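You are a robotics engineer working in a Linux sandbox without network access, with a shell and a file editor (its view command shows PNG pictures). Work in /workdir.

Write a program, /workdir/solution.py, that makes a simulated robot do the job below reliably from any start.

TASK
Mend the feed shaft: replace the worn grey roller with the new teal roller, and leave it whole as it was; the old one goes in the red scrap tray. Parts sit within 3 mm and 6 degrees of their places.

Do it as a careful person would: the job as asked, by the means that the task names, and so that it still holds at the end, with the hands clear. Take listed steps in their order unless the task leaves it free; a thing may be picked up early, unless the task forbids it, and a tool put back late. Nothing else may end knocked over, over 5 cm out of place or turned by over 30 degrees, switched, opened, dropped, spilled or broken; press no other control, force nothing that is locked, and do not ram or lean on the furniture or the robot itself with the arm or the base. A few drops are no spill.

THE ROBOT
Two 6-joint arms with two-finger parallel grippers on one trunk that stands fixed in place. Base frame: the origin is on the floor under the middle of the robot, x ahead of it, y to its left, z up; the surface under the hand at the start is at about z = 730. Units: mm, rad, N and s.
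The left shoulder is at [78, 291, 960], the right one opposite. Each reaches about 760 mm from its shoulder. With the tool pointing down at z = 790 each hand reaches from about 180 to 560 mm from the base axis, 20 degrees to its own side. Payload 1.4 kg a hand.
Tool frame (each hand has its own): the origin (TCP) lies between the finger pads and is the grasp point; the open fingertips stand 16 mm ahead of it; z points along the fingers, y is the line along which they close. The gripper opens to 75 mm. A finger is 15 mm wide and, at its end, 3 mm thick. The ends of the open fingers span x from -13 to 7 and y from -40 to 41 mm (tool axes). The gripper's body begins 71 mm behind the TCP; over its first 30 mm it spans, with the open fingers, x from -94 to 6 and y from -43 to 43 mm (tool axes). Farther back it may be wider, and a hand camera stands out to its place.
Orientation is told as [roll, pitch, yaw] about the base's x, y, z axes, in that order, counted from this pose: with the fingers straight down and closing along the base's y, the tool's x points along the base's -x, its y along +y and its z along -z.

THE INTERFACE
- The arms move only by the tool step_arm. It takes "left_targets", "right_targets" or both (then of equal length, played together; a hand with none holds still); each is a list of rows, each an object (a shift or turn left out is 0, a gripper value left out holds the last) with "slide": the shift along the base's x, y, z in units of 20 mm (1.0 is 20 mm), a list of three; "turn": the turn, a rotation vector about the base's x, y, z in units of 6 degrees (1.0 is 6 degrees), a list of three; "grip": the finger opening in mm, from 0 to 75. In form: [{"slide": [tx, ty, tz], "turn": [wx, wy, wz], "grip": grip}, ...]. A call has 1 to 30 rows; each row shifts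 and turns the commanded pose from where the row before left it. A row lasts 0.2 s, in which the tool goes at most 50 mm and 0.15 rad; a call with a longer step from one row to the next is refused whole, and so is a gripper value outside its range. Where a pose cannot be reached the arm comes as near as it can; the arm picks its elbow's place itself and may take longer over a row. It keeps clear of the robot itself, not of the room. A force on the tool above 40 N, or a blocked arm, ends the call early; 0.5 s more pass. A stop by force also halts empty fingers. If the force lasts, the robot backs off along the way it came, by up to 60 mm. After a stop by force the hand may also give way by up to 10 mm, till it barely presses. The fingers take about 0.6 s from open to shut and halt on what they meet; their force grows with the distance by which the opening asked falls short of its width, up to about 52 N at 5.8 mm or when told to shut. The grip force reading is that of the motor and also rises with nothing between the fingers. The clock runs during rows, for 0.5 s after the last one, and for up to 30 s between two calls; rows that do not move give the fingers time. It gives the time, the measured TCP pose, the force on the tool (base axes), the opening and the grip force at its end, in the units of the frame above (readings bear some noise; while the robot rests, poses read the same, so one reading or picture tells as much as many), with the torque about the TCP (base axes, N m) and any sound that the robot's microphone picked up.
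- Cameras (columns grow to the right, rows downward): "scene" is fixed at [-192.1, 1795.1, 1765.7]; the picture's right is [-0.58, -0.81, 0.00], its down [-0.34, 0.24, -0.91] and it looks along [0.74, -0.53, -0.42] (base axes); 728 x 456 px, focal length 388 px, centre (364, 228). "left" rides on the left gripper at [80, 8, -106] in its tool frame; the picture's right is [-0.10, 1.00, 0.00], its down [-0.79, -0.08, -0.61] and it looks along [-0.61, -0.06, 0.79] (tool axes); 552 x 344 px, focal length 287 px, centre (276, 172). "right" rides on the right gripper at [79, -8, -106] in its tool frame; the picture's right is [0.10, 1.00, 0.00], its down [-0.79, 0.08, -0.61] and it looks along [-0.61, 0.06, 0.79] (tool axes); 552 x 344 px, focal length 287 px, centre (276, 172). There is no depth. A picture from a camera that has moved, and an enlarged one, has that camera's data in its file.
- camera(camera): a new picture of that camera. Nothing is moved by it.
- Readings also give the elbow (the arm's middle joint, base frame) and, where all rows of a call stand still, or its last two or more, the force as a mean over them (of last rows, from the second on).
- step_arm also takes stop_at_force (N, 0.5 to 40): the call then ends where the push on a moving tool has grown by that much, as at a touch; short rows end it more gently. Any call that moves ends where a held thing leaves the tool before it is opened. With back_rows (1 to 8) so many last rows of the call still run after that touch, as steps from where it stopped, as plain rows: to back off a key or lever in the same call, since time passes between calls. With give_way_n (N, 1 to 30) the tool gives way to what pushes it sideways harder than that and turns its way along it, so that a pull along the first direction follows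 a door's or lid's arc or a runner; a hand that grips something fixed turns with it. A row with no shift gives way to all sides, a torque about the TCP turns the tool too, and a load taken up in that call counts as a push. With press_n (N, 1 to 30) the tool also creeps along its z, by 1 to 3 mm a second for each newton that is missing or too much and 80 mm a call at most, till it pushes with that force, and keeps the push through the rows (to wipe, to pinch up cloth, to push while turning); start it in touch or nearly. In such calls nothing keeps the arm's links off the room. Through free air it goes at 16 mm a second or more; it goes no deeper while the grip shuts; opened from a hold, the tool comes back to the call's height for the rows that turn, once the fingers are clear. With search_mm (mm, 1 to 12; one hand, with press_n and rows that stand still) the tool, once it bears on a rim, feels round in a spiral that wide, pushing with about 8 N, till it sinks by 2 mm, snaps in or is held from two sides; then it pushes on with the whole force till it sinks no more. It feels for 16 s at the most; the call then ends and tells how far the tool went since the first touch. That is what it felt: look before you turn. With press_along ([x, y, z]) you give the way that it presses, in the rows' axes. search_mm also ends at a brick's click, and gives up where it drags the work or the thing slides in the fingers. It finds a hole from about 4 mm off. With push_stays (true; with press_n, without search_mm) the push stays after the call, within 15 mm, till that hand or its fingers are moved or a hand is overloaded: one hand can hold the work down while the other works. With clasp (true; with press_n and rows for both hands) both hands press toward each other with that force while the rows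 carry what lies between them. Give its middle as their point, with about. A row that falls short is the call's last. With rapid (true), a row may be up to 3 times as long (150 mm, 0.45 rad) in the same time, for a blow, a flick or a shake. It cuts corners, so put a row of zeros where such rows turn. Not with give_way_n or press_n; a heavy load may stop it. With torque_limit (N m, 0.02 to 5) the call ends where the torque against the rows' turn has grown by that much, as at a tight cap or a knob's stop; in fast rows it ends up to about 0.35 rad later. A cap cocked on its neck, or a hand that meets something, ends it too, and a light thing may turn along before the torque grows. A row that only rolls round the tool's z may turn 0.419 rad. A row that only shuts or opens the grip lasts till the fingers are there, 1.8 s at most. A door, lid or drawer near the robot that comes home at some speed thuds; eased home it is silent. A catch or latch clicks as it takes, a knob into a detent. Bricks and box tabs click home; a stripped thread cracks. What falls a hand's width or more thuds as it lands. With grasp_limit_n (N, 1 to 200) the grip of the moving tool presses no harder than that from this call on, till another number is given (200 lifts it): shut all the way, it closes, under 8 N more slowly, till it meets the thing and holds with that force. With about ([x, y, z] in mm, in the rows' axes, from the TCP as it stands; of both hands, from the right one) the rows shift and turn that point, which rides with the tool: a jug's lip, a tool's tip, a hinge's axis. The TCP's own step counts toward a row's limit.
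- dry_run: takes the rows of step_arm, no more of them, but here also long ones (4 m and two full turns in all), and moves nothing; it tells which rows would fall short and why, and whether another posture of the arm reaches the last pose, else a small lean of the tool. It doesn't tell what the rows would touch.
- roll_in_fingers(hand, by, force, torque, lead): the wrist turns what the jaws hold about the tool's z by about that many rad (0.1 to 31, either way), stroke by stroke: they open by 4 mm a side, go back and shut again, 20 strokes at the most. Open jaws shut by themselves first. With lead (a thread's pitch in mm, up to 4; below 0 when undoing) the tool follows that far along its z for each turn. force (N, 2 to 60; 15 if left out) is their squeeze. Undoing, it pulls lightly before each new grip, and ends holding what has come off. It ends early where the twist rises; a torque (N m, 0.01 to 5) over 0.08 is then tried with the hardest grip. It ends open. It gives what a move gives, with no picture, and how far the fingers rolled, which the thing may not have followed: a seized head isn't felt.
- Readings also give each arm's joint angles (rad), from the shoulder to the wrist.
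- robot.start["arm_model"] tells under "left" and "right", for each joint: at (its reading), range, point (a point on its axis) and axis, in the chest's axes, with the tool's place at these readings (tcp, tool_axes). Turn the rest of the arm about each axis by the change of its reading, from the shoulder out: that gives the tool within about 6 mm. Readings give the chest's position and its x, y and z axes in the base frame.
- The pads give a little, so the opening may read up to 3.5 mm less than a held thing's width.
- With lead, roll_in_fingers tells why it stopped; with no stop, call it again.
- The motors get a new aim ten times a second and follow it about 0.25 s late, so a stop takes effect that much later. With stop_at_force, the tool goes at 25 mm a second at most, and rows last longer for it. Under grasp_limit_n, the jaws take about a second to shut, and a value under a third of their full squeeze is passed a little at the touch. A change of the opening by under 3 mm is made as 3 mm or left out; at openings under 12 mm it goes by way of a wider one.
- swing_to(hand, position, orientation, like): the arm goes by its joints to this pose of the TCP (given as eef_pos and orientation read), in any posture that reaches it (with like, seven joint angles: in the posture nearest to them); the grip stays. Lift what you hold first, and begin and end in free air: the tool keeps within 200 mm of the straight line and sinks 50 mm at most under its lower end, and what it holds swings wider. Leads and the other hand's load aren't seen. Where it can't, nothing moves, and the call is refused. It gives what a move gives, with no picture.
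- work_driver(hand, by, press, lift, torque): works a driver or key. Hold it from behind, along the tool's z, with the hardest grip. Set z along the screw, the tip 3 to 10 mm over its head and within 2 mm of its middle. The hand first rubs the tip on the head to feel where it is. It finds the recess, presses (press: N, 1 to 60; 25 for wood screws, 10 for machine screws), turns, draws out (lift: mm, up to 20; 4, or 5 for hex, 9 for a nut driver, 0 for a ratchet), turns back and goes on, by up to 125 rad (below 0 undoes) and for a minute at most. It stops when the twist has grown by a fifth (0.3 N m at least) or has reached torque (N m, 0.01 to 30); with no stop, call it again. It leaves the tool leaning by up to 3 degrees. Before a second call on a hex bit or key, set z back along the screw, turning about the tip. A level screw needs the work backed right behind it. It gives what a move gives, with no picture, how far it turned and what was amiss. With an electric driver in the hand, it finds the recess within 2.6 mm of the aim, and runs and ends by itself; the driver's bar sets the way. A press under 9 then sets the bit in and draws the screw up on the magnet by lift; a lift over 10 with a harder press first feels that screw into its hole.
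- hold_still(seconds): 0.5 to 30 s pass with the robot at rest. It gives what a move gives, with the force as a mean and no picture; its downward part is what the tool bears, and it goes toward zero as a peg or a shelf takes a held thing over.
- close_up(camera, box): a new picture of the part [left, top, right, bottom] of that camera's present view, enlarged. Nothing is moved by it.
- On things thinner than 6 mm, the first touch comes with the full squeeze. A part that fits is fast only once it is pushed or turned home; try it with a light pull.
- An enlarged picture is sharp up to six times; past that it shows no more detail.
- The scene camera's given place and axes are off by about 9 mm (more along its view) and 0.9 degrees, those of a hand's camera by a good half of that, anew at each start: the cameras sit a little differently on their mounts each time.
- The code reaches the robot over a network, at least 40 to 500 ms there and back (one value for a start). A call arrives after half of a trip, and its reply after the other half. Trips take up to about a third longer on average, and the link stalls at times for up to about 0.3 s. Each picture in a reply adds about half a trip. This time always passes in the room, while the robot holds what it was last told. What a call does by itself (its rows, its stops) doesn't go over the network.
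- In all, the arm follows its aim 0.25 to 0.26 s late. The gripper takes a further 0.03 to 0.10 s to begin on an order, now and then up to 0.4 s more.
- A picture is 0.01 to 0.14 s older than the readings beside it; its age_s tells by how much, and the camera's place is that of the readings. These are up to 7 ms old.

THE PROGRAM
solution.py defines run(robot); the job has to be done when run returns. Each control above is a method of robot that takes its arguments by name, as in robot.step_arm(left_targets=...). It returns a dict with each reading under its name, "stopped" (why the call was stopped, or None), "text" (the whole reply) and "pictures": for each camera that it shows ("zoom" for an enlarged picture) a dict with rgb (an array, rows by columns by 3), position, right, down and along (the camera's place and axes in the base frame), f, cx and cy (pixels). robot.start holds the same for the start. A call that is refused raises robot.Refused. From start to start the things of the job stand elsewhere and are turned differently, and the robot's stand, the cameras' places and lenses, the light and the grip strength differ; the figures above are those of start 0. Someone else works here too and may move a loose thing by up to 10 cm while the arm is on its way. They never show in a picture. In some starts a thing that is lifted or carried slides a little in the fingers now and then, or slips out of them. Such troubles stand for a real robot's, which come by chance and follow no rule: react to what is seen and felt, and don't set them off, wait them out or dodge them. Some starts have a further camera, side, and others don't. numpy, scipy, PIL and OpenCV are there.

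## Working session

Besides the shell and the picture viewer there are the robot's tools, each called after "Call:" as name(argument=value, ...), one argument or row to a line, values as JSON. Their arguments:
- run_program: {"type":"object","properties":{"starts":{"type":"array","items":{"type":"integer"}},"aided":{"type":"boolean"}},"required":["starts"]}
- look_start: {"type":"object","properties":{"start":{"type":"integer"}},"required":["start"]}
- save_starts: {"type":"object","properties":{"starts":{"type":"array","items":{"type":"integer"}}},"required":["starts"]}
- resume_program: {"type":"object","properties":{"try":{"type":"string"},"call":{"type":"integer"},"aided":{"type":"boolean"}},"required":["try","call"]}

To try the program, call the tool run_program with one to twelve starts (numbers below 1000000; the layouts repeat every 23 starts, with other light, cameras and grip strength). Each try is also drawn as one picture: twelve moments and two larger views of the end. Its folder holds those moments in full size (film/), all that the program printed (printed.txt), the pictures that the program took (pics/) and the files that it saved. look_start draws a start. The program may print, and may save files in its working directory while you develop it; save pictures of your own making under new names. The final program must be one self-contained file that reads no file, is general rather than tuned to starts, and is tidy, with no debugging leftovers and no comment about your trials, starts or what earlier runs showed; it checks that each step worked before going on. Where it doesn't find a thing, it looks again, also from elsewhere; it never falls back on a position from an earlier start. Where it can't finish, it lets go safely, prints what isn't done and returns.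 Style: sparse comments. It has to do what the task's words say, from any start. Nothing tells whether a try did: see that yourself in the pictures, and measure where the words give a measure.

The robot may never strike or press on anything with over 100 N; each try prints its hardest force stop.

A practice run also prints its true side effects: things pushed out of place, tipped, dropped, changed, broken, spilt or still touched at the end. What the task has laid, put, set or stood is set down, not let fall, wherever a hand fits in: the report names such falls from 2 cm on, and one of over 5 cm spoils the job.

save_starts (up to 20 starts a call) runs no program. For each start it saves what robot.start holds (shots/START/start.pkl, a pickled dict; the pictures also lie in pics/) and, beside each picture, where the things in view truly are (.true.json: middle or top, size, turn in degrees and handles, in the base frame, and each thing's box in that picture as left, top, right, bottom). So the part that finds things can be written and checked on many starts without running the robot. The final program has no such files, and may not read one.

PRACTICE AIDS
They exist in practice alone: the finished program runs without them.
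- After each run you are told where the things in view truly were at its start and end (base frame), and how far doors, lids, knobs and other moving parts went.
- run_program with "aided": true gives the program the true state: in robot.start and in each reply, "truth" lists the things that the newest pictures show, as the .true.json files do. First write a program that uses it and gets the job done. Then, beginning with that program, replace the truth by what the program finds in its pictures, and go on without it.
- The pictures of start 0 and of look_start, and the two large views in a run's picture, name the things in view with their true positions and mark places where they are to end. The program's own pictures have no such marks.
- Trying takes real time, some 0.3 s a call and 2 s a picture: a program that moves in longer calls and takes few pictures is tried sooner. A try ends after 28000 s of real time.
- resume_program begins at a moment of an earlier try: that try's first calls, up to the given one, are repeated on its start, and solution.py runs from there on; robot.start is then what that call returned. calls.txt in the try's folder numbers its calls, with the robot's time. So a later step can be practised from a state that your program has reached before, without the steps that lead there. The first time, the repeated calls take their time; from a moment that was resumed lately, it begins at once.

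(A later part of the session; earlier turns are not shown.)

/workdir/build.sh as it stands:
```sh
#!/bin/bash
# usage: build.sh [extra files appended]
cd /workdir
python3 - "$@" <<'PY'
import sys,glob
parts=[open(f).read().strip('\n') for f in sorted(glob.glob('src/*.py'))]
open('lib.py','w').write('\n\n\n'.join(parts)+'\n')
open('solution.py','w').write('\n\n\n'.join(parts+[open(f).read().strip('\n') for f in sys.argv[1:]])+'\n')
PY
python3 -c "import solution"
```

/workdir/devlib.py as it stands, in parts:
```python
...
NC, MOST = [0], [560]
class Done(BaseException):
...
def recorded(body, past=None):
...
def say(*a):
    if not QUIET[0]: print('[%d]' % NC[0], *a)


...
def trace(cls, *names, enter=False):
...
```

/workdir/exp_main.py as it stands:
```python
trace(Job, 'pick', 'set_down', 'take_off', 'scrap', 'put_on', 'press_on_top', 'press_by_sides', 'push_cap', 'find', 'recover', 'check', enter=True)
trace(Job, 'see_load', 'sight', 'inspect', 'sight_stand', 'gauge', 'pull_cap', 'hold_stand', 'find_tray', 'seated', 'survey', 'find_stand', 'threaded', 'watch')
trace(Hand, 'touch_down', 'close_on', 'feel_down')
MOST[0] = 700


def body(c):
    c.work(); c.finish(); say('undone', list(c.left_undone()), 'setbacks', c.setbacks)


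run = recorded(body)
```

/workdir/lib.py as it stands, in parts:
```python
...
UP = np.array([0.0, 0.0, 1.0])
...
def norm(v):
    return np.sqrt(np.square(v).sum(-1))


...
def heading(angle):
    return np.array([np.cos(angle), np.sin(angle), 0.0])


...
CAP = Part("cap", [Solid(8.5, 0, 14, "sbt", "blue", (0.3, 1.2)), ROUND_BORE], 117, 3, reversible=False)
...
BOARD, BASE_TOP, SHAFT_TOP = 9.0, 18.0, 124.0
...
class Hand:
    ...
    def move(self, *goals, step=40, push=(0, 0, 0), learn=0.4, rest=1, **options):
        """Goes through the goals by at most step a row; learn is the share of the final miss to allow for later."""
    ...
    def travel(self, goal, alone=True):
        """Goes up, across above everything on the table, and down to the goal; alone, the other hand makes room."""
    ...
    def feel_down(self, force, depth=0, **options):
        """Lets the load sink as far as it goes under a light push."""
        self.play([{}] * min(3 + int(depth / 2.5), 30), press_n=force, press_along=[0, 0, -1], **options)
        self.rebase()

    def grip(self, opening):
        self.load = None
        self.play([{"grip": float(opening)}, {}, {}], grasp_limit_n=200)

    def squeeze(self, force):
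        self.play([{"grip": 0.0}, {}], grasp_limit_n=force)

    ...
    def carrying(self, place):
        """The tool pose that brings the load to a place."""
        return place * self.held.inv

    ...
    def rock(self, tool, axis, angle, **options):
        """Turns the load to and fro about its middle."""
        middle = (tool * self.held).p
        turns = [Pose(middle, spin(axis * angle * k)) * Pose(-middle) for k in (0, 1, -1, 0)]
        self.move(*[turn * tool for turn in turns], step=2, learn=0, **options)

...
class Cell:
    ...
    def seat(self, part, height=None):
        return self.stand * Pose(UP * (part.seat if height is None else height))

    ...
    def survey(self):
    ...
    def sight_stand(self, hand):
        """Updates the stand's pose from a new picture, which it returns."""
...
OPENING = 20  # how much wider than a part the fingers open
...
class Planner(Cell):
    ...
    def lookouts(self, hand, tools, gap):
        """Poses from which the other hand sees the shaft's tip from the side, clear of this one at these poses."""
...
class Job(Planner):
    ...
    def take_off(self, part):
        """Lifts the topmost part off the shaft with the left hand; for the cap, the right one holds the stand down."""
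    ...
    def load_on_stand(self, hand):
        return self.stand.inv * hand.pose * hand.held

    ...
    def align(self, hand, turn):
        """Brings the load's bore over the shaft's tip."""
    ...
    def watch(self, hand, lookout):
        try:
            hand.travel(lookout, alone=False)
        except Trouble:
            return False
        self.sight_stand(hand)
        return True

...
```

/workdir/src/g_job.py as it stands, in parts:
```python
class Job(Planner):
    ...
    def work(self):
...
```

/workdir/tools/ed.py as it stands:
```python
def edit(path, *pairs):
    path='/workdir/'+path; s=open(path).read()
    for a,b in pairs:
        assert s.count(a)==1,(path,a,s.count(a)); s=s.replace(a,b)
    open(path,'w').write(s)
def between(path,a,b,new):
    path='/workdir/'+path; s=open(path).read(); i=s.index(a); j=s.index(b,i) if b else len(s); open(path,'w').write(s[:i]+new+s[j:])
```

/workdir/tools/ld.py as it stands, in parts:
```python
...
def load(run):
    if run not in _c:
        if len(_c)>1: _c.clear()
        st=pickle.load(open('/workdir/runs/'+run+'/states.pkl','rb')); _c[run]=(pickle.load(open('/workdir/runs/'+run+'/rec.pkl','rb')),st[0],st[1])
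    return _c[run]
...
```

```bash
cd /workdir; cat runs/047_start37/log.txt | cut -c1-220
```

```text
[309] A g+1/0 cap127/0 s-91/0 | 4: g+2/0 cap122/0 s-91/0 | 7: g+2/0 cap118/0 s-91/0
[315] B g-14/0 cap126/0 s-91/0 | 4: g-14/0 cap122/1 s-91/0 | 7: g-14/0 cap118/3 s-91/0
[322] C g-14/0 cap125/3 s-91/0 | z123 F1 g-14/0 cap119/3 s-91/0 | z121 F2 g-14/0 cap118/3 s-91/0 | z119 F8 g-14/0 cap117/3 s-91/0
[326] A g-14/0 cap126/3 s-91/0 | 4: g-13/0 cap117/2 s-91/0
[331] B g-13/0 cap123/3 s-91/0 | 4: g-13/0 cap117/3 s-91/0
[339] C g-13/0 cap123/3 s-91/0 | z123 F0 g-13/0 cap121/3 s-91/0 | z121 F1 g-13/0 cap120/3 s-91/0 | z119 F2 g-13/0 cap118/3 s-91/0 | z117 F4 g-13/0 cap118/3 s-91/0
[343] A g-13/0 cap126/3 s-91/0 | 4: g-13/0 cap119/3 s-91/0
[349] B g-13/0 cap127/3 s-91/0 | 4: g-13/0 cap121/5 s-91/0 | 7: g-12/0 cap117/6 s-91/0
[357] C g-12/0 cap124/6 s-91/0 | z123 F1 g-12/0 cap122/6 s-91/0 | z121 F2 g-12/0 cap120/6 s-91/0 | z119 F2 g-12/0 cap118/6 s-91/0 | z117 F7 g-12/0 cap117/6 s-91/0
[361] A g-12/0 cap128/6 s-91/0 | 4: g-12/0 cap117/6 s-91/0
[366] B g-12/0 cap125/6 s-91/0 | 4: g-12/0 cap117/6 s-91/0
[374] C g-12/0 cap123/6 s-91/0 | z123 F1 g-12/0 cap120/6 s-91/0 | z121 F2 g-12/0 cap118/6 s-91/0 | z119 F2 g-12/0 cap117/6 s-91/0 | z117 F7 g-12/0 cap117/6 s-91/0
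[378] A g-12/0 cap125/6 s-91/0 | 4: g-12/0 cap117/6 s-91/0
[383] B g-12/0 cap124/6 s-91/0 | 4: g-12/0 cap117/6 s-91/0
[390] C g-12/0 cap124/6 s-91/0 | z123 F2 g-12/0 cap120/6 s-91/0 | z121 F2 g-12/0 cap118/6 s-91/0 | z119 F5 g-12/0 cap117/6 s-91/0
[394] A g-12/0 cap126/6 s-91/0 | 4: g-12/0 cap117/6 s-91/0
[399] B g-12/0 cap123/6 s-91/0 | 4: g-12/0 cap117/6 s-91/0
[406] C g-12/0 cap124/6 s-91/0 | z123 F2 g-12/0 cap120/6 s-91/0 | z121 F0 g-12/0 cap118/6 s-91/0 | z119 F6 g-12/0 cap117/6 s-91/0
[410] A g-12/0 cap125/6 s-91/0 | 4: g-12/0 cap117/6 s-91/0
[415] B g-12/0 cap124/6 s-91/0 | 4: g-12/0 cap118/6 s-91/0
[422] C g-12/0 cap126/6 s-91/0 | z123 F1 g-12/0 cap121/6 s-91/0 | z121 F1 g-12/0 cap118/6 s-91/0 | z119 F3 g-12/0 cap117/6 s-91/0
[426] A g-12/0 cap126/6 s-91/0 | 4: g-12/0 cap117/6 s-91/0
[431] B g-12/0 cap123/6 s-91/0 | 4: g-12/0 cap118/6 s-91/0
[438] C g-12/0 cap127/6 s-91/0 | z123 F2 g-12/0 cap121/6 s-91/0 | z121 F1 g-12/0 cap119/6 s-91/0 | z119 F6 g-12/0 cap117/6 s-91/0
[441] cpu 1 MB 140
```

```bash
cd /workdir; cat > /tmp/ty2.py <<'EOF'
import pickle,sys,numpy as np
run,a,b=sys.argv[1],int(sys.argv[2]),int(sys.argv[3])
log=pickle.load(open('/workdir/runs/'+run+'/rec.pkl','rb')); last=None
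for i in range(a,min(b+1,len(log))):
    n,kw,r=log[i]
    T={t['name']:t for t in r.get('truth',[]) if 'centre' in t}
    s=' '.join('%s %d/%d'%(k.split()[-2 if 'roller' in k else -1],T[k]['yaw'],T[k]['tilt']) for k in('feed shaft stand','bronze bush','new teal roller','shaft spacer','feed roller','drive gear','retaining cap') if k in T)
    if s!=last: print(i,s,T.get('retaining cap',{}).get('foot_top_z'),r.get('heard',''),r.get('left_ft_force'))
    last=s
EOF
python3 /tmp/ty2.py 045_start37 305 318; python3 /tmp/ty2.py 045_start54 308 321;  python3 /tmp/ty2.py 047_start37 307 316; for s in 31 46 49 52; do echo $s; python3 /tmp/ty2.py 045_start$s $(grep -E 'pick . cap' runs/045_start$s/printed.txt | tail -1 | sed -E 's/\[([0-9]+)\].*/\1/' | awk '{print $1+18, $1+70}'); done
```

```text
305 stand -91/0 bush -88/0 teal -90/0 spacer -89/0 feed -91/0 gear -90/0 cap -92/0 [857.0, 871.0]  [0.0, 0.2, 1.8]
308 stand -91/0 bush -88/0 teal -90/0 spacer -89/0 feed -91/0 gear -89/0 cap -92/0 [852.0, 866.0]  [-1.0, 0.6, 6.0]
309 stand -91/0 bush -89/0 teal -90/0 spacer -89/1 feed -90/1 gear -76/1 cap -92/2 [848.0, 862.0]  [-1.2, 1.3, 11.0]
312 stand -91/0 bush -89/0 teal -90/0 spacer -89/0 feed -90/0 gear -76/0 cap -92/2 [847.0, 862.0]  [-3.9, 2.1, 17.1]
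314 stand -91/0 bush -89/0 teal -90/0 spacer -89/0 feed -90/0 gear -75/0 cap -94/2 [847.0, 861.0]  [-5.2, 2.8, 9.0]
316 stand -91/0 bush -89/0 teal -90/0 spacer -89/0 feed -90/0 gear -75/0 cap -94/0 [847.0, 861.0]  [-2.4, 0.0, 1.7]
308 stand -135/0 bush -136/0 teal -136/0 spacer -133/0 feed -133/0 gear -135/0 cap -137/1 [862.0, 876.0]  [3.5, -1.3, -1.5]
312 stand -135/0 bush -136/0 teal -136/0 spacer -136/0 feed -136/0 gear -143/1 cap -137/1 [848.0, 862.0]  [-0.6, 0.8, 9.4]
313 stand -135/0 bush -136/0 teal -136/0 spacer -136/0 feed -136/0 gear -143/0 cap -137/1 [848.0, 862.0]  None
315 stand -135/0 bush -136/0 teal -136/0 spacer -136/0 feed -136/0 gear -142/0 cap -137/1 [848.0, 862.0]  [-3.2, 2.0, 13.2]
317 stand -135/0 bush -136/0 teal -136/0 spacer -136/0 feed -136/0 gear -142/0 cap -137/0 [847.0, 861.0]  [1.4, 1.6, 8.3]
307 stand -91/0 bush -88/0 teal -90/0 spacer -89/0 feed -91/0 gear -90/0 cap -92/0 [857.0, 871.0]  None
308 stand -91/0 bush -89/0 teal -90/0 spacer -89/0 feed -91/0 gear -89/0 cap -92/0 [852.0, 866.0]  [-0.8, 0.6, 7.0]
310 stand -91/0 bush -96/0 teal -98/0 spacer -106/0 feed -106/0 gear -105/0 cap -92/0 [856.0, 870.0]  [0.2, -0.9, -2.0]
313 stand -91/0 bush -96/0 teal -98/0 spacer -106/0 feed -106/0 gear -105/0 cap -92/1 [854.0, 869.0]  [2.8, -1.2, 1.6]
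315 stand -91/0 bush -96/0 teal -98/0 spacer -106/0 feed -106/0 gear -105/0 cap -92/3 [848.0, 863.0]  [-2.4, 1.1, 7.9]
316 stand -91/0 bush -96/0 teal -98/0 spacer -106/0 feed -106/0 gear -105/0 cap -92/2 [848.0, 863.0]  [-2.7, 1.7, 7.2]
31
323 stand -136/0 bush -136/0 teal -113/0 spacer -141/0 feed -136/0 gear -135/0 cap -134/0 [863.0, 878.0]  None
324 stand -136/0 bush -136/0 teal -113/0 spacer -141/0 feed -136/0 gear -135/0 cap -135/0 [858.0, 872.0]  [-0.9, 0.3, 1.3]
345 stand -136/0 bush -136/0 teal -113/0 spacer -141/0 feed -136/0 gear -135/0 cap -136/1 [848.0, 862.0]  [-6.1, 3.8, 5.6]
348 stand -136/0 bush -136/0 teal -113/0 spacer -141/0 feed -136/0 gear -135/0 cap -134/0 [848.0, 862.0]  [-5.6, 4.7, 12.5]
350 stand -136/0 bush -136/0 teal -113/0 spacer -141/0 feed -136/0 gear -135/0 cap -133/0 [847.0, 861.0]  [-2.3, 2.9, 9.8]
46
285 stand -128/0 bush -127/0 teal -130/0 spacer -132/0 feed -127/0 gear -128/0 cap -128/0 [860.0, 874.0]  None
292 stand -128/0 bush -127/0 teal -130/0 spacer -132/0 feed -127/0 gear -128/0 cap -128/1 [848.0, 862.0]  [0.2, 0.1, 2.4]
293 stand -128/0 bush -127/0 teal -130/0 spacer -132/0 feed -127/0 gear -128/0 cap -128/0 [848.0, 862.0]  None
298 stand -128/0 bush -127/0 teal -130/0 spacer -132/0 feed -126/0 gear -128/0 cap -129/0 [847.0, 861.0]  [-6.7, 3.8, 5.8]
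49
305 stand -143/0 bush -143/0 teal -143/0 spacer -143/0 feed -142/0 gear -143/0 cap -143/1 [864.0, 879.0]  None
319 stand -143/0 bush -143/0 teal -143/0 spacer -143/0 feed -142/0 gear -143/0 cap -143/0 [847.0, 861.0]  [2.7, -2.5, 5.0]
52
283 stand -44/0 bush -43/0 teal -43/0 spacer -38/0 feed -43/0 gear -44/0 cap -42/2 [859.0, 873.0]  None
285 stand -44/0 bush -43/0 teal -43/0 spacer -38/0 feed -43/0 gear -44/0 cap -42/1 [862.0, 876.0]  [-2.1, 0.6, -1.0]
293 stand -44/0 bush -43/0 teal -43/0 spacer -38/0 feed -43/0 gear -44/0 cap -42/0 [847.0, 861.0] snap [-2.7, 1.8, 19.3]
294 stand -44/0 bush -43/0 teal -43/0 spacer -38/0 feed -43/0 gear -44/0 cap -40/0 [847.0, 861.0]  [-1.4, 1.5, 8.3]
```

```bash
cd /workdir; cat > exp2.py <<'EOF'
MOST[0] = 900


def tr(c):
    T = {t['name']: t for t in c.left.robot.last['truth'] if 'centre' in t}
    g, k, s = T['drive gear'], T['retaining cap'], T['feed shaft stand']
    return g['yaw'] - s['yaw'], k['tilt'], k['foot_top_z'][0] - 730


def ease(c, hand):
    aside, tries, out = 0 * UP, 0, []
    for _ in range(14):
        height = c.load_on_stand(hand).p[2]
        if height < CAP.seat + 2.5:
            break
        hand.move(hand.carrying(c.seat(CAP, height - 2.2)) + aside, step=0.7, learn=0)
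        out.append('%.1f' % c.load_on_stand(hand).p[2])
        if c.load_on_stand(hand).p[2] > height - 0.7:
            tries += 1
            aside = heading(2.4 * tries) * 0.8 * np.sqrt(tries)
    return out


def body(c):
    c.survey()
    h = c.take_off(CAP)
    tools = [h.carrying(c.seat(h.load, height)) for height in (SHAFT_TOP + 28, SHAFT_TOP, h.load.seat)]
    h.travel(tools[0]); h.other.grip(75)
    c.watched = any(c.watch(h.other, lookout) for lookout in islice(c.lookouts(h, tools, h.gap + OPENING), 3))
    for k in range(15):
        mode = 'WAS'[k % 3]
        c.align(h, 0)
        off = c.load_on_stand(h).p
        g0 = tr(c); out = []
        if mode == 'W':
            out = ease(c, h)
        else:
            for force, search in (((4, {}), (7, {})) if mode == 'A' else ()) + ((5, {"search_mm": 3.5}),):
                if c.load_on_stand(h).p[2] > 120.5:
                    h.feel_down(force, 0 if search else 7, **search); out.append('%.1f' % c.load_on_stand(h).p[2])
        g1 = tr(c); F = h.force[2]
        if c.cap_fast:
            say('R', mode, 'snapped', g1[0] - g0[0]); return
        h.move(h.carrying(c.seat(CAP, 135)), step=1.5, learn=0)
        say('R', mode, 'off %.1f' % norm(off[:2]), 'gear %+d' % g0[0], 'down %+d' % (g1[0] - g0[0]), 'up %+d' % (tr(c)[0] - g1[0]), 'tilt', g0[1], g1[1], 'z', g1[2], 'F %.0f' % F, *out)
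        if c.watched: c.sight_stand(h.other)


run = recorded(body)
EOF
./build.sh devlib.py exp2.py
```

```text
(no output)
```

Call:
run_program(
  starts=[31,37,38,49,51,54,46,47],
  aided=true,
)

```text
start 31: the program ran to its end; ended at 501 s after 280 calls; force stops 0; side effects: fs cap is still touched; picture: runs/048_start31/film.png
truly, at the start (base frame, mm): feed shaft stand middle [479.0, 37.0, 792.0], turned -136.0 degrees; new teal roller middle [434.0, -271.0, 754.0], turned 71.0 degrees; shaft spacer middle [479.0, 37.0, 798.0], turned -136.0 degrees; feed roller middle [479.0, 37.0, 819.0], turned -136.0 degrees; drive gear middle [479.0, 37.0, 839.0], turned -136.0 degrees; retaining cap middle [479.0, 37.0, 854.0], turned -136.0 degrees; worn grey roller middle [481.0, 34.0, 775.0], turned -136.0 degrees; scrap top [546.0, 205.0, 734.0], turned -114.0 degrees; red scrap tray middle [546.0, 205.0, 746.0], turned -114.0 degrees; roller board middle [505.0, -227.0, 734.0], turned -105.0 degrees
truly, at the end (base frame, mm): feed shaft stand middle [479.0, 36.0, 792.0], turned -136.0 degrees; bronze bush middle [479.0, 36.0, 755.0], turned -136.0 degrees; shaft spacer middle [479.0, 36.0, 798.0], turned -136.0 degrees; feed roller middle [479.0, 36.0, 819.0], turned -136.0 degrees; drive gear middle [479.0, 36.0, 839.0], turned -136.0 degrees; retaining cap middle [479.0, 36.0, 864.0], turned -135.0 degrees; worn grey roller middle [482.0, 34.0, 775.0], turned -136.0 degrees; scrap top [546.0, 205.0, 734.0], turned -114.0 degrees; red scrap tray middle [546.0, 205.0, 746.0], turned -114.0 degrees; roller board middle [505.0, -227.0, 734.0], turned -105.0 degrees; feed shaft leaflet middle [795.0, 105.0, 863.0], turned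 -93.0 degrees

start 37: the program ran to its end; ended at 429 s after 302 calls; force stops 0; side effects: fs cap is still touched; picture: runs/048_start37/film.png
truly, at the start (base frame, mm): feed shaft stand middle [473.0, 148.0, 792.0], turned -91.0 degrees; new teal roller middle [398.0, -24.0, 754.0], turned 161.0 degrees; shaft spacer middle [473.0, 148.0, 798.0], turned -91.0 degrees; feed roller middle [473.0, 148.0, 819.0], turned -91.0 degrees; drive gear middle [473.0, 148.0, 839.0], turned -91.0 degrees; retaining cap middle [473.0, 148.0, 854.0], turned -91.0 degrees; worn grey roller middle [476.0, 148.0, 775.0], turned -91.0 degrees; scrap top [422.0, 336.0, 734.0], turned -95.0 degrees; roller board middle [380.0, -96.0, 734.0], turned -73.0 degrees; red scrap tray middle [422.0, 336.0, 746.0], turned -95.0 degrees; feed shaft leaflet middle [665.0, 167.0, 863.0], turned -95.0 degrees
truly, at the end (base frame, mm): feed shaft stand middle [473.0, 148.0, 792.0], turned -91.0 degrees; bronze bush middle [473.0, 148.0, 755.0], turned -91.0 degrees; new teal roller middle [398.0, -24.0, 754.0], turned 161.0 degrees; shaft spacer middle [473.0, 148.0, 798.0], turned -91.0 degrees; feed roller middle [473.0, 148.0, 819.0], turned -91.0 degrees; drive gear middle [473.0, 148.0, 839.0], turned -91.0 degrees; retaining cap middle [475.0, 152.0, 865.0], turned -97.0 degrees; worn grey roller middle [477.0, 148.0, 775.0], turned -91.0 degrees; scrap top [422.0, 336.0, 734.0], turned -95.0 degrees; roller board middle [380.0, -96.0, 734.0], turned -73.0 degrees; feed shaft leaflet middle [665.0, 167.0, 863.0], turned -95.0 degrees; red scrap tray middle [422.0, 336.0, 746.0], turned -95.0 degrees; school goods board middle [580.0, 400.0, 569.0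], turned -90.0 degrees

start 38: the program ran to its end; ended at 442 s after 272 calls; force stops 0; side effects: fs cap is still touched; picture: runs/048_start38/film.png
truly, at the start (base frame, mm): feed shaft stand middle [470.0, 191.0, 792.0], turned -55.0 degrees; new teal roller middle [450.0, -90.0, 754.0], turned 39.0 degrees; shaft spacer middle [470.0, 191.0, 798.0], turned -55.0 degrees; feed roller middle [470.0, 191.0, 819.0], turned -55.0 degrees; drive gear middle [470.0, 191.0, 839.0], turned -55.0 degrees; retaining cap middle [470.0, 191.0, 854.0], turned -55.0 degrees; worn grey roller middle [473.0, 193.0, 775.0], turned -55.0 degrees; scrap top [521.0, 351.0, 734.0], turned -72.0 degrees; roller board middle [502.0, -15.0, 734.0], turned -82.0 degrees; red scrap tray middle [521.0, 351.0, 746.0], turned -72.0 degrees
truly, at the end (base frame, mm): feed shaft stand middle [471.0, 191.0, 792.0], turned -55.0 degrees; bronze bush middle [471.0, 191.0, 755.0], turned -55.0 degrees; new teal roller middle [450.0, -90.0, 754.0], turned 39.0 degrees; shaft spacer middle [471.0, 191.0, 798.0], turned -55.0 degrees; feed roller middle [471.0, 191.0, 819.0], turned -55.0 degrees; drive gear middle [471.0, 191.0, 839.0], turned -55.0 degrees; retaining cap middle [471.0, 192.0, 867.0], turned -56.0 degrees; worn grey roller middle [474.0, 193.0, 775.0], turned -55.0 degrees; scrap top [521.0, 351.0, 734.0], turned -72.0 degrees; roller board middle [502.0, -15.0, 734.0], turned -82.0 degrees; red scrap tray middle [521.0, 351.0, 746.0], turned -72.0 degrees; feed shaft leaflet middle [774.0, 167.0, 863.0], turned -86.0 degrees

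start 49: the program ran to its end; ended at 482 s after 327 calls; force stops 0; side effects: fs cap is still touched; picture: runs/048_start49/film.png
truly, at the start (base frame, mm): feed shaft stand middle [466.0, -89.0, 792.0], turned -143.0 degrees; new teal roller middle [435.0, -288.0, 754.0], turned -26.0 degrees; shaft spacer middle [466.0, -89.0, 798.0], turned -143.0 degrees; feed roller middle [466.0, -89.0, 819.0], turned -143.0 degrees; drive gear middle [466.0, -89.0, 839.0], turned -143.0 degrees; retaining cap middle [466.0, -89.0, 854.0], turned -143.0 degrees; worn grey roller middle [468.0, -92.0, 775.0], turned -143.0 degrees; scrap top [541.0, 163.0, 734.0], turned -92.0 degrees; roller board middle [465.0, -308.0, 734.0], turned -84.0 degrees; red scrap tray middle [541.0, 163.0, 746.0], turned -92.0 degrees
truly, at the end (base frame, mm): feed shaft stand middle [466.0, -89.0, 792.0], turned -143.0 degrees; bronze bush middle [466.0, -89.0, 755.0], turned -143.0 degrees; new teal roller middle [435.0, -288.0, 754.0], turned -26.0 degrees; shaft spacer middle [466.0, -89.0, 798.0], turned -143.0 degrees; feed roller middle [466.0, -89.0, 819.0], turned -143.0 degrees; drive gear middle [466.0, -89.0, 839.0], turned -143.0 degrees; retaining cap middle [467.0, -90.0, 865.0], turned -142.0 degrees; worn grey roller middle [468.0, -92.0, 775.0], turned -143.0 degrees; scrap top [541.0, 163.0, 734.0], turned -92.0 degrees; roller board middle [465.0, -308.0, 734.0], turned -84.0 degrees; red scrap tray middle [541.0, 163.0, 746.0], turned -92.0 degrees; feed shaft leaflet middle [766.0, -152.0, 863.0], turned -80.0 degrees

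start 51: the program ran to its end; ended at 407 s after 290 calls; force stops 0; side effects: fs cap is still touched; picture: runs/048_start51/film.png
truly, at the start (base frame, mm): feed shaft stand middle [464.0, 80.0, 792.0], turned -99.0 degrees; new teal roller middle [591.0, -199.0, 752.0], turned 153.0 degrees; feed roller middle [464.0, 80.0, 819.0], turned -99.0 degrees; drive gear middle [464.0, 80.0, 839.0], turned -99.0 degrees; retaining cap middle [464.0, 80.0, 854.0], turned -99.0 degrees; worn grey roller middle [467.0, 79.0, 775.0], turned -99.0 degrees; scrap top [513.0, 288.0, 734.0], turned -78.0 degrees; red scrap tray middle [513.0, 288.0, 746.0], turned -78.0 degrees; roller board middle [490.0, -129.0, 734.0], turned -80.0 degrees
truly, at the end (base frame, mm): feed shaft stand middle [464.0, 80.0, 792.0], turned -99.0 degrees; bronze bush middle [464.0, 80.0, 755.0], turned -99.0 degrees; new teal roller middle [591.0, -199.0, 752.0], turned 153.0 degrees; shaft spacer middle [464.0, 80.0, 798.0], turned -99.0 degrees; feed roller middle [464.0, 80.0, 819.0], turned -99.0 degrees; drive gear middle [464.0, 80.0, 839.0], turned -99.0 degrees; retaining cap middle [462.0, 80.0, 864.0], turned -99.0 degrees; worn grey roller middle [468.0, 79.0, 775.0], turned -99.0 degrees; scrap top [513.0, 288.0, 734.0], turned -78.0 degrees; roller board middle [490.0, -129.0, 734.0], turned -80.0 degrees; red scrap tray middle [513.0, 288.0, 746.0], turned -78.0 degrees; feed shaft leaflet middle [771.0, 77.0, 863.0], turned -94.0 degrees

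start 54: the program ran to its end; ended at 426 s after 285 calls; force stops 0; side effects: fs cap is still touched; picture: runs/048_start54/film.png
truly, at the start (base frame, mm): feed shaft stand middle [479.0, 37.0, 792.0], turned -136.0 degrees; new teal roller middle [434.0, -271.0, 754.0], turned 71.0 degrees; shaft spacer middle [479.0, 37.0, 798.0], turned -136.0 degrees; feed roller middle [479.0, 37.0, 819.0], turned -136.0 degrees; drive gear middle [479.0, 37.0, 839.0], turned -136.0 degrees; retaining cap middle [479.0, 37.0, 854.0], turned -136.0 degrees; worn grey roller middle [481.0, 34.0, 775.0], turned -136.0 degrees; scrap top [546.0, 205.0, 734.0], turned -114.0 degrees; roller board middle [505.0, -227.0, 734.0], turned -105.0 degrees; red scrap tray middle [546.0, 205.0, 746.0], turned -114.0 degrees
truly, at the end (base frame, mm): feed shaft stand middle [479.0, 36.0, 792.0], turned -136.0 degrees; bronze bush middle [479.0, 36.0, 755.0], turned -136.0 degrees; new teal roller middle [434.0, -271.0, 754.0], turned 71.0 degrees; shaft spacer middle [479.0, 36.0, 798.0], turned -136.0 degrees; feed roller middle [479.0, 36.0, 819.0], turned -136.0 degrees; drive gear middle [479.0, 36.0, 839.0], turned -136.0 degrees; retaining cap middle [479.0, 40.0, 865.0], turned -137.0 degrees; worn grey roller middle [482.0, 34.0, 775.0], turned -136.0 degrees; scrap top [546.0, 205.0, 734.0], turned -114.0 degrees; red scrap tray middle [546.0, 205.0, 746.0], turned -114.0 degrees; roller board middle [505.0, -227.0, 734.0], turned -105.0 degrees; feed shaft leaflet middle [795.0, 105.0, 863.0], turned -93.0 degrees

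start 46: the program ran to its end; ended at 446 s after 271 calls; force stops 0; side effects: fs cap is still touched; picture: runs/048_start46/film.png
truly, at the start (base frame, mm): feed shaft stand middle [500.0, 103.0, 792.0], turned -129.0 degrees; new teal roller middle [428.0, -133.0, 754.0], turned -110.0 degrees; feed roller middle [500.0, 103.0, 819.0], turned -129.0 degrees; drive gear middle [500.0, 103.0, 839.0], turned -129.0 degrees; retaining cap middle [500.0, 103.0, 854.0], turned -129.0 degrees; worn grey roller middle [503.0, 101.0, 775.0], turned -129.0 degrees; scrap top [490.0, 319.0, 734.0], turned -73.0 degrees; red scrap tray middle [490.0, 319.0, 746.0], turned -73.0 degrees; roller board middle [407.0, -167.0, 734.0], turned -85.0 degrees
truly, at the end (base frame, mm): feed shaft stand middle [501.0, 103.0, 792.0], turned -129.0 degrees; bronze bush middle [501.0, 103.0, 755.0], turned -129.0 degrees; new teal roller middle [428.0, -133.0, 754.0], turned -110.0 degrees; shaft spacer middle [501.0, 103.0, 798.0], turned -129.0 degrees; feed roller middle [501.0, 103.0, 819.0], turned -129.0 degrees; drive gear middle [501.0, 103.0, 839.0], turned -129.0 degrees; retaining cap middle [501.0, 104.0, 864.0], turned -129.0 degrees; worn grey roller middle [504.0, 101.0, 775.0], turned -129.0 degrees; scrap top [490.0, 319.0, 734.0], turned -73.0 degrees; roller board middle [407.0, -167.0, 734.0], turned -85.0 degrees; feed shaft leaflet middle [722.0, 88.0, 863.0], turned -94.0 degrees; red scrap tray middle [490.0, 319.0, 746.0], turned -73.0 degrees

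start 47: the program ran to its end; ended at 515 s after 356 calls; force stops 0; side effects: fs cap is still touched; picture: runs/048_start47/film.png
truly, at the start (base frame, mm): feed shaft stand middle [480.0, 20.0, 792.0], turned -81.0 degrees; new teal roller middle [491.0, -262.0, 754.0], turned -4.0 degrees; drive gear middle [480.0, 20.0, 839.0], turned -81.0 degrees; retaining cap middle [480.0, 20.0, 854.0], turned -81.0 degrees; worn grey roller middle [484.0, 20.0, 775.0], turned -81.0 degrees; scrap top [521.0, 194.0, 734.0], turned -125.0 degrees; red scrap tray middle [521.0, 194.0, 746.0], turned -125.0 degrees; roller board middle [546.0, -271.0, 734.0], turned -97.0 degrees
truly, at the end (base frame, mm): feed shaft stand middle [481.0, 20.0, 792.0], turned -81.0 degrees; bronze bush middle [481.0, 20.0, 755.0], turned -81.0 degrees; shaft spacer middle [481.0, 20.0, 798.0], turned -81.0 degrees; feed roller middle [481.0, 20.0, 819.0], turned -81.0 degrees; drive gear middle [481.0, 20.0, 839.0], turned -81.0 degrees; retaining cap middle [484.0, 18.0, 865.0], turned -82.0 degrees; worn grey roller middle [485.0, 20.0, 775.0], turned -81.0 degrees; scrap top [521.0, 194.0, 734.0], turned -125.0 degrees; red scrap tray middle [521.0, 194.0, 746.0], turned -125.0 degrees; feed shaft leaflet middle [779.0, 92.0, 863.0], turned -97.0 degrees; roller board middle [546.0, -271.0, 734.0], turned -97.0 degrees
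```

```bash
cd /workdir; for m in W A S; do grep -h "\] R $m" runs/048_*/log.txt | cut -d' ' -f3- | cut -c1-130; done; grep -H END runs/048_*/log.txt
```

```text
W off 1.5 gear +0 down +0 up +0 tilt 1 0 z 118.0 F 1 125.1 122.4 120.3 119.4
W off 1.3 gear +0 down +0 up +0 tilt 1 1 z 118.0 F 4 123.6 121.4 119.5 118.4
W off 1.4 gear +0 down +0 up +0 tilt 1 1 z 118.0 F 2 125.8 123.7 122.5 120.5 118.4
W off 1.0 gear +0 down +0 up +0 tilt 1 1 z 118.0 F 1 125.1 123.0 122.4 119.5
W off 1.1 gear +0 down +0 up +0 tilt 1 1 z 118.0 F 1 127.3 125.2 123.6 122.3 120.9 119.5 118.4
W off 1.3 gear +0 down +0 up +0 tilt 1 1 z 118.0 F 0 126.8 125.2 123.0 122.0 121.1 119.0
W off 1.2 gear +0 down +0 up +0 tilt 1 1 z 118.0 F 2 123.9 121.7 118.5
W off 1.2 gear +0 down +0 up +0 tilt 1 1 z 118.0 F 2 125.8 123.6 121.3 119.1
W off 0.8 gear +0 down +0 up +0 tilt 1 1 z 118.0 F 4 125.2 122.6 119.7 118.0
W off 1.6 gear +0 down +0 up +0 tilt 1 1 z 118.0 F 2 123.8 122.9 121.9 120.7 118.4
W off 1.5 gear +0 down +0 up +0 tilt 1 1 z 118.0 F 1 125.2 121.8 118.4
W off 1.3 gear +0 down +0 up +0 tilt 1 1 z 118.0 F 1 126.5 125.0 123.4 122.3 121.9 120.3 118.7
W off 0.8 gear +0 down +0 up +0 tilt 1 1 z 118.0 F 3 126.1 124.2 122.7 121.6 119.7 118.2
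W off 0.6 gear +0 down +0 up +0 tilt 1 1 z 118.0 F 1 126.0 123.8 122.3 120.6 118.2
W off 0.6 gear +0 down +0 up +0 tilt 1 1 z 118.0 F 3 126.2 124.6 122.4 120.6 118.5
W off 1.3 gear +0 down +0 up +0 tilt 1 1 z 118.0 F 3 127.4 124.9 122.5 120.4 118.3
W off 1.6 gear +0 down +0 up +0 tilt 1 1 z 118.0 F 2 126.7 124.1 122.5 121.4 118.9
W off 0.4 gear +0 down +0 up +0 tilt 1 2 z 119.0 F 1 125.4 122.9 121.6 120.6 119.4
W off 0.5 gear +0 down +0 up +0 tilt 2 1 z 118.0 F 3 125.9 123.8 122.5 120.3 118.6
W off 0.7 gear +0 down +0 up +0 tilt 2 1 z 118.0 F 1 127.4 124.3 121.2 118.3
W off 1.4 gear +0 down +0 up +0 tilt 1 1 z 118.0 F 3 123.8 122.2 119.9 118.1
W off 1.2 gear +0 down +0 up +0 tilt 1 1 z 119.0 F 2 124.7 122.0 119.2
W off 1.5 gear +0 down +0 up +0 tilt 1 1 z 118.0 F 2 126.0 123.6 120.5 118.2
W off 2.2 gear +0 down +0 up +0 tilt 1 1 z 118.0 F 5 125.2 123.1 120.1 119.3
W off 1.5 gear +0 down +0 up +0 tilt 1 1 z 119.0 F 2 123.4 121.0 118.9
W off 1.6 gear +0 down +0 up +0 tilt 1 1 z 118.0 F 5 123.9 119.6 118.4
W off 0.9 gear +0 down +0 up +0 tilt 1 1 z 118.0 F 2 127.6 125.3 123.6 122.6 122.1 122.0 121.8 120.3 118.5
W off 0.7 gear +0 down +0 up +0 tilt 1 1 z 118.0 F 1 127.5 125.2 124.3 124.0 122.6 121.8 121.6 121.3 118.4
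W off 0.2 gear +0 down +0 up +0 tilt 1 1 z 118.0 F 0 126.2 125.9 122.8 120.1 118.3
W off 1.0 gear +0 down +0 up +0 tilt 1 1 z 118.0 F 3 125.7 122.4 121.5 118.5
W off 1.3 gear +0 down +0 up +0 tilt 1 1 z 118.0 F 1 127.3 123.9 122.1 119.2
W off 0.7 gear +0 down +0 up +0 tilt 1 1 z 118.0 F 3 125.6 122.9 120.2 118.4
W off 1.1 gear +0 down +0 up +0 tilt 0 0 z 118.0 F 2 125.2 122.7 121.3 118.7
W off 0.9 gear +0 down +0 up +0 tilt 0 0 z 118.0 F 5 126.9 123.9 122.0 119.8 118.3
W off 1.5 gear +0 down +0 up +0 tilt 0 0 z 119.0 F 1 125.4 123.5 122.7 122.3 121.5 119.4
W off 0.3 gear -1 down +0 up +0 tilt 0 0 z 119.0 F 0 125.1 122.4 119.4
W off 0.5 gear +0 down +0 up +0 tilt 1 1 z 118.0 F 1 124.5 121.8 119.0
W off 1.0 gear +0 down +0 up +0 tilt 1 0 z 118.0 F 4 124.5 122.0 119.7 118.4
W off 0.5 gear +0 down +0 up +0 tilt 1 1 z 118.0 F 4 126.0 123.0 119.9 118.0
W off 0.6 gear +0 down +0 up +0 tilt 1 1 z 118.0 F 1 125.9 122.0 118.9
A off 1.7 gear +0 down +0 up +0 tilt 1 1 z 118.0 F 2 117.8
A off 1.5 gear +0 down +0 up +0 tilt 1 1 z 118.0 F 2 118.5
A off 1.2 gear +0 down +0 up +0 tilt 1 1 z 118.0 F 6 118.1
A off 1.4 gear +0 down +0 up +0 tilt 1 1 z 120.0 F 1 120.3
A off 1.0 gear +0 down +0 up +0 tilt 1 1 z 118.0 F 1 118.4
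A off 1.2 gear +0 down +0 up +0 tilt 1 1 z 119.0 F 1 119.5
A off 1.0 gear +0 down +0 up +0 tilt 1 1 z 118.0 F 1 118.6
A off 1.1 gear +0 down +0 up +0 tilt 1 1 z 118.0 F 2 118.8
A off 1.4 gear +0 down +0 up +0 tilt 1 1 z 118.0 F 12 122.1 117.7
A off 1.7 gear +0 down +0 up +0 tilt 1 1 z 119.0 F 1 122.4 119.3
A off 1.3 gear +0 down +0 up +0 tilt 1 1 z 119.0 F 1 119.3
A off 0.3 gear +0 down +0 up +0 tilt 1 1 z 118.0 F 6 121.0 118.0
A off 1.4 gear +0 down +0 up +0 tilt 1 1 z 118.0 F 8 121.0 117.8
A off 1.7 gear +0 down +0 up +0 tilt 1 1 z 118.0 F 8 121.2 117.7
A off 1.2 gear +0 down +0 up +0 tilt 1 1 z 118.0 F 13 121.6 117.4
A off 0.6 gear +0 down +0 up +0 tilt 1 1 z 118.0 F 10 117.0
A off 0.8 gear +0 down +0 up +0 tilt 2 2 z 118.0 F 3 118.4
A off 0.9 gear +0 down +0 up +0 tilt 1 2 z 118.0 F 6 118.0
A off 0.4 gear +0 down +0 up +0 tilt 2 1 z 118.0 F 10 117.5
A off 1.7 gear +0 down +0 up +0 tilt 1 1 z 118.0 F 7 121.3 117.6
A off 1.1 gear +0 down +0 up +0 tilt 1 1 z 118.0 F 11 117.5
A off 1.6 gear +0 down +0 up +0 tilt 1 1 z 118.0 F 10 117.1
A off 1.1 gear +0 down +0 up +0 tilt 1 1 z 118.0 F 9 122.0 117.5
A off 1.4 gear +0 down +0 up +0 tilt 1 1 z 119.0 F 2 119.0
A off 2.3 gear +0 down +0 up +0 tilt 1 1 z 118.0 F 7 122.5 121.3 117.4
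A off 0.4 gear +0 down +0 up +0 tilt 1 1 z 118.0 F 7 117.2
A off 1.1 gear +0 down +0 up +0 tilt 1 1 z 120.0 F 1 120.1
A off 0.8 gear +0 down +0 up +0 tilt 1 1 z 118.0 F 9 120.9 117.3
A off 1.0 gear +0 down +0 up +0 tilt 1 1 z 118.0 F 6 118.0
A off 1.6 gear +0 down +0 up +0 tilt 1 1 z 118.0 F 5 117.8
A off 1.0 gear +0 down +0 up +0 tilt 1 1 z 119.0 F 3 118.8
A off 1.0 gear +0 down +0 up +0 tilt 1 1 z 119.0 F 2 119.2
A off 1.2 gear +0 down +0 up +0 tilt 1 1 z 118.0 F 2 118.7
A off 0.3 gear +0 down +0 up +0 tilt 0 1 z 119.0 F 2 119.1
A off 0.9 gear +0 down +0 up +0 tilt 0 1 z 118.0 F 10 121.9 117.3
A off 0.8 gear -1 down +0 up +0 tilt 1 1 z 118.0 F 4 118.3
A off 0.7 gear +0 down +0 up +0 tilt 1 1 z 118.0 F 8 118.0
A off 1.3 gear +0 down +0 up +0 tilt 1 1 z 118.0 F 4 118.4
A off 0.5 gear +0 down +0 up +0 tilt 1 1 z 118.0 F 3 117.7
A off 1.0 gear +0 down +0 up +0 tilt 1 1 z 118.0 F 2 118.5
S off 0.8 gear +0 down +0 up +0 tilt 1 1 z 118.0 F 6 118.0
S off 1.7 gear +0 down +0 up +0 tilt 1 1 z 118.0 F 6 117.2
S off 1.3 gear +0 down +0 up +0 tilt 1 1 z 118.0 F 5 117.5
S off 1.4 gear +0 down +0 up +0 tilt 1 0 z 118.0 F 7 117.5
S off 1.3 gear +0 down +0 up +0 tilt 1 0 z 118.0 F 9 117.1
S off 1.6 gear +0 down +0 up +0 tilt 0 1 z 118.0 F 7 117.8
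S off 1.2 gear +0 down +0 up +0 tilt 0 1 z 118.0 F 7 117.8
S off 0.6 gear +0 down +0 up +0 tilt 1 0 z 118.0 F 9 117.6
S off 0.6 gear +0 down +0 up +0 tilt 1 1 z 118.0 F 4 118.2
S off 1.4 gear +0 down +0 up +0 tilt 1 1 z 118.0 F 5 118.0
S off 1.5 gear +0 down +0 up +0 tilt 1 1 z 118.0 F 5 118.2
S off 1.3 gear +0 down +0 up +0 tilt 1 0 z 118.0 F 6 117.7
S off 0.9 gear +0 down +0 up +0 tilt 1 1 z 118.0 F 5 117.8
S off 1.1 gear +0 down +0 up +0 tilt 1 1 z 118.0 F 7 117.7
S off 1.1 gear +0 down +0 up +0 tilt 1 1 z 118.0 F 7 118.1
S off 1.4 gear +0 down +0 up +0 tilt 1 1 z 118.0 F 7 117.6
S off 0.9 gear +0 down +0 up +0 tilt 1 1 z 118.0 F 6 117.0
S off 1.1 gear +0 down +0 up +0 tilt 1 1 z 118.0 F 6 118.1
S off 0.8 gear +0 down +0 up +0 tilt 1 1 z 118.0 F 7 117.7
S off 1.0 gear +0 down +0 up +0 tilt 2 1 z 118.0 F 5 117.9
S off 1.3 gear +0 down +0 up +0 tilt 1 1 z 118.0 F 8 117.5
S off 1.6 gear +0 down +0 up +0 tilt 1 0 z 118.0 F 4 117.7
S off 3.1 gear +0 down +0 up +0 tilt 1 3 z 118.0 F 2 118.7
S off 2.4 gear +0 down +0 up +0 tilt 1 1 z 118.0 F 2 118.7
S off 2.6 gear +0 down +0 up +0 tilt 1 1 z 118.0 F 8 118.0
S off 0.9 gear +0 down +0 up +0 tilt 1 1 z 118.0 F 8 117.0
S off 1.1 gear +0 down +0 up +0 tilt 1 1 z 118.0 F 5 116.9
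S off 1.0 gear +0 down +0 up +0 tilt 1 1 z 118.0 F 9 117.7
S off 1.6 gear +0 down +0 up +0 tilt 1 1 z 118.0 F 7 117.4
S off 0.4 gear +0 down +0 up +0 tilt 1 1 z 118.0 F 5 117.3
S off 1.1 gear +0 down +0 up +0 tilt 1 2 z 118.0 F 7 118.0
S off 1.3 gear +0 down +0 up +0 tilt 1 1 z 118.0 F 6 117.9
S off 0.3 gear +0 down +0 up +0 tilt 1 2 z 118.0 F 5 117.9
S off 1.6 gear +0 down +0 up +0 tilt 1 1 z 118.0 F 8 117.9
S off 1.5 gear +0 down +0 up +0 tilt 0 1 z 118.0 F 8 117.6
S off 0.8 gear -1 down +1 up +0 tilt 0 0 z 118.0 F 10 117.3
S off 0.8 gear +0 down +0 up +0 tilt 1 1 z 118.0 F 7 118.2
S off 0.5 gear +0 down +0 up +0 tilt 1 0 z 118.0 F 9 117.2
S off 0.3 gear +0 down +0 up +0 tilt 1 1 z 118.0 F 5 117.9
S off 0.7 gear +0 down +0 up +0 tilt 1 2 z 118.0 F 4 118.0
```

```bash
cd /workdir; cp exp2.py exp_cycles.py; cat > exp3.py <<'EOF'
trace(Hand, 'feel_down')


def tr(c):
    T = {t['name']: t for t in c.left.robot.last['truth'] if 'centre' in t}
    g, s = T['new teal roller'], T['feed shaft stand']
    say('   true: yaw', g['yaw'] - s['yaw'], 'tilt', g['tilt'], 'z', g['foot_top_z'][0] - 730, 'T', c.left.robot.last['right_wrist_torque'])


def body(c):
    h = c.right
    tr(c)
    for attempt in range(4):
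        depth = c.load_on_stand(h).p[2] - h.load.seat
        if depth < 3: break
        if attempt:
            h.squeeze(8); tr(c)
        h.feel_down(5, depth); tr(c)
    h.grip(h.gap + OPENING); tr(c)


run = recorded(body, ('runs/045_start31', 197))
EOF
./build.sh devlib.py exp3.py
```

```text
(no output)
```

Call:
resume_program(
  try="045_start31",
  call=197,
  aided=true,
)

```text
start 31: the program ran to its end; ended at 408 s after 4 calls; force stops 0; side effects: none; picture: runs/049_start31/film.png
truly, at the start (base frame, mm): feed shaft stand middle [479.0, 37.0, 792.0], turned -136.0 degrees; new teal roller middle [434.0, -271.0, 754.0], turned 71.0 degrees; shaft spacer middle [479.0, 37.0, 798.0], turned -136.0 degrees; feed roller middle [479.0, 37.0, 819.0], turned -136.0 degrees; drive gear middle [479.0, 37.0, 839.0], turned -136.0 degrees; retaining cap middle [479.0, 37.0, 854.0], turned -136.0 degrees; worn grey roller middle [481.0, 34.0, 775.0], turned -136.0 degrees; scrap top [546.0, 205.0, 734.0], turned -114.0 degrees; red scrap tray middle [546.0, 205.0, 746.0], turned -114.0 degrees; roller board middle [505.0, -227.0, 734.0], turned -105.0 degrees
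truly, at the end (base frame, mm): feed shaft stand middle [479.0, 37.0, 792.0], turned -135.0 degrees; bronze bush middle [479.0, 37.0, 755.0], turned -135.0 degrees; new teal roller middle [481.0, 34.0, 775.0], turned -133.0 degrees; shaft spacer middle [382.0, -10.0, 738.0], turned -138.0 degrees; feed roller middle [393.0, 75.0, 743.0], turned -124.0 degrees; drive gear middle [425.0, -46.0, 737.0], turned -138.0 degrees; retaining cap middle [437.0, 133.0, 737.0], turned -123.0 degrees; worn grey roller middle [550.0, 207.0, 749.0], turned -101.0 degrees; scrap top [547.0, 205.0, 734.0], turned -114.0 degrees; red scrap tray middle [547.0, 205.0, 746.0], turned -114.0 degrees; roller board middle [505.0, -227.0, 734.0], turned -105.0 degrees; feed shaft leaflet middle [795.0, 105.0, 863.0], turned -93.0 degrees
```

```bash
cd /workdir; cat runs/049_start31/log.txt | cut -c1-220
```

```text
[197]    true: yaw 2.0 tilt 2 z 98.0 T [-0.09, -0.05, -0.03]
[198]    feel_down  <[ 0.2  0.2 97.1] tilt [-0.2  0.4] yaw 0> q [] F [-1. -2.  6.] gap 27.5
[198]    true: yaw 2.0 tilt 2 z 97.0 T [-0.07, 0.0, 0.01]
[199]    true: yaw 2.0 tilt 1 z 93.0 T [-0.04, 0.08, -0.02]
[200]    feel_down  <[ 0.2  0.7 30.3] tilt [-0.2  0.4] yaw 0> q [] F [-4. -3.  7.] gap 28.2
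[200]    true: yaw 2.0 tilt 1 z 30.0 T [-0.08, 0.1, 0.0]
[201]    true: yaw 2.0 tilt 0 z 30.0 T [0.03, 0.03, 0.01]
[201] cpu 0 MB 135
```

```bash
cd /workdir; python3 - <<'EOF'
import sys; sys.path.insert(0,'/tmp')
from ed import *
edit('src/g_job.py',("""            if attempt:
                hand.squeeze(20)
                hand.rock(""","""            if attempt == 1:
                hand.squeeze(8)
            elif attempt:
                hand.rock("""))
EOF
cat exp_main.py | head -3 > exp2.py; cat >> exp2.py <<'EOF'
MOST[0] = 900
NAMES = 'bronze bush', 'new teal roller', 'shaft spacer', 'feed roller', 'drive gear'


def tr(c):
    T = {t['name']: t for t in c.left.robot.last['truth'] if 'centre' in t}
    k, s = T['retaining cap'], T['feed shaft stand']
    return np.array([int(T[n]['yaw'] - s['yaw'] + 180) % 360 - 180 if n in T else 0 for n in NAMES]), k['tilt'], k['foot_top_z'][0] - 730


def ease(c, hand):
    aside, tries, out = 0 * UP, 0, []
    for _ in range(14):
        height = c.load_on_stand(hand).p[2]
        if height < CAP.seat + 2.5:
            break
        hand.move(hand.carrying(c.seat(CAP, height - 2.2)) + aside, step=0.7, learn=0)
        out.append('%.1f' % c.load_on_stand(hand).p[2])
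        if c.load_on_stand(hand).p[2] > height - 0.7:
            tries += 1
            aside = heading(2.4 * tries) * 0.8 * np.sqrt(tries)
    return out


_thread = Job.thread


def thread(c, h):
    if h.load is not CAP:
        return _thread(c, h)
    for k in range(12):
        mode = 'WWWWAAAASSSS'[k]
        c.align(h, 0)
        off = c.load_on_stand(h).p
        g0 = tr(c); out = []
        if mode == 'W':
            out = ease(c, h)
        else:
            for force, search in (((4, {}), (7, {})) if mode == 'A' else ()) + ((5, {"search_mm": 3.5}),):
                if c.load_on_stand(h).p[2] > 120.5:
                    h.feel_down(force, 0 if search else 7, **search); out.append('%.1f' % c.load_on_stand(h).p[2])
        g1 = tr(c); F = h.force[2]
        if c.cap_fast:
            say('R', mode, 'snapped', g1[0] - g0[0]); raise Done()
        h.move(h.carrying(c.seat(CAP, 135)), step=1.5, learn=0)
        say('R', mode, 'off %.1f' % norm(off[:2]), 'gear %+d' % g0[0][-1], 'down', g1[0] - g0[0], 'up', tr(c)[0] - g1[0], 'tilt', g0[1], g1[1], 'F %.0f' % F, *out[-3:])
    raise Done()


Job.thread = thread


def body(c):
    c.work()


run = recorded(body)
EOF
./build.sh devlib.py exp2.py
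```

```text
(no output)
```

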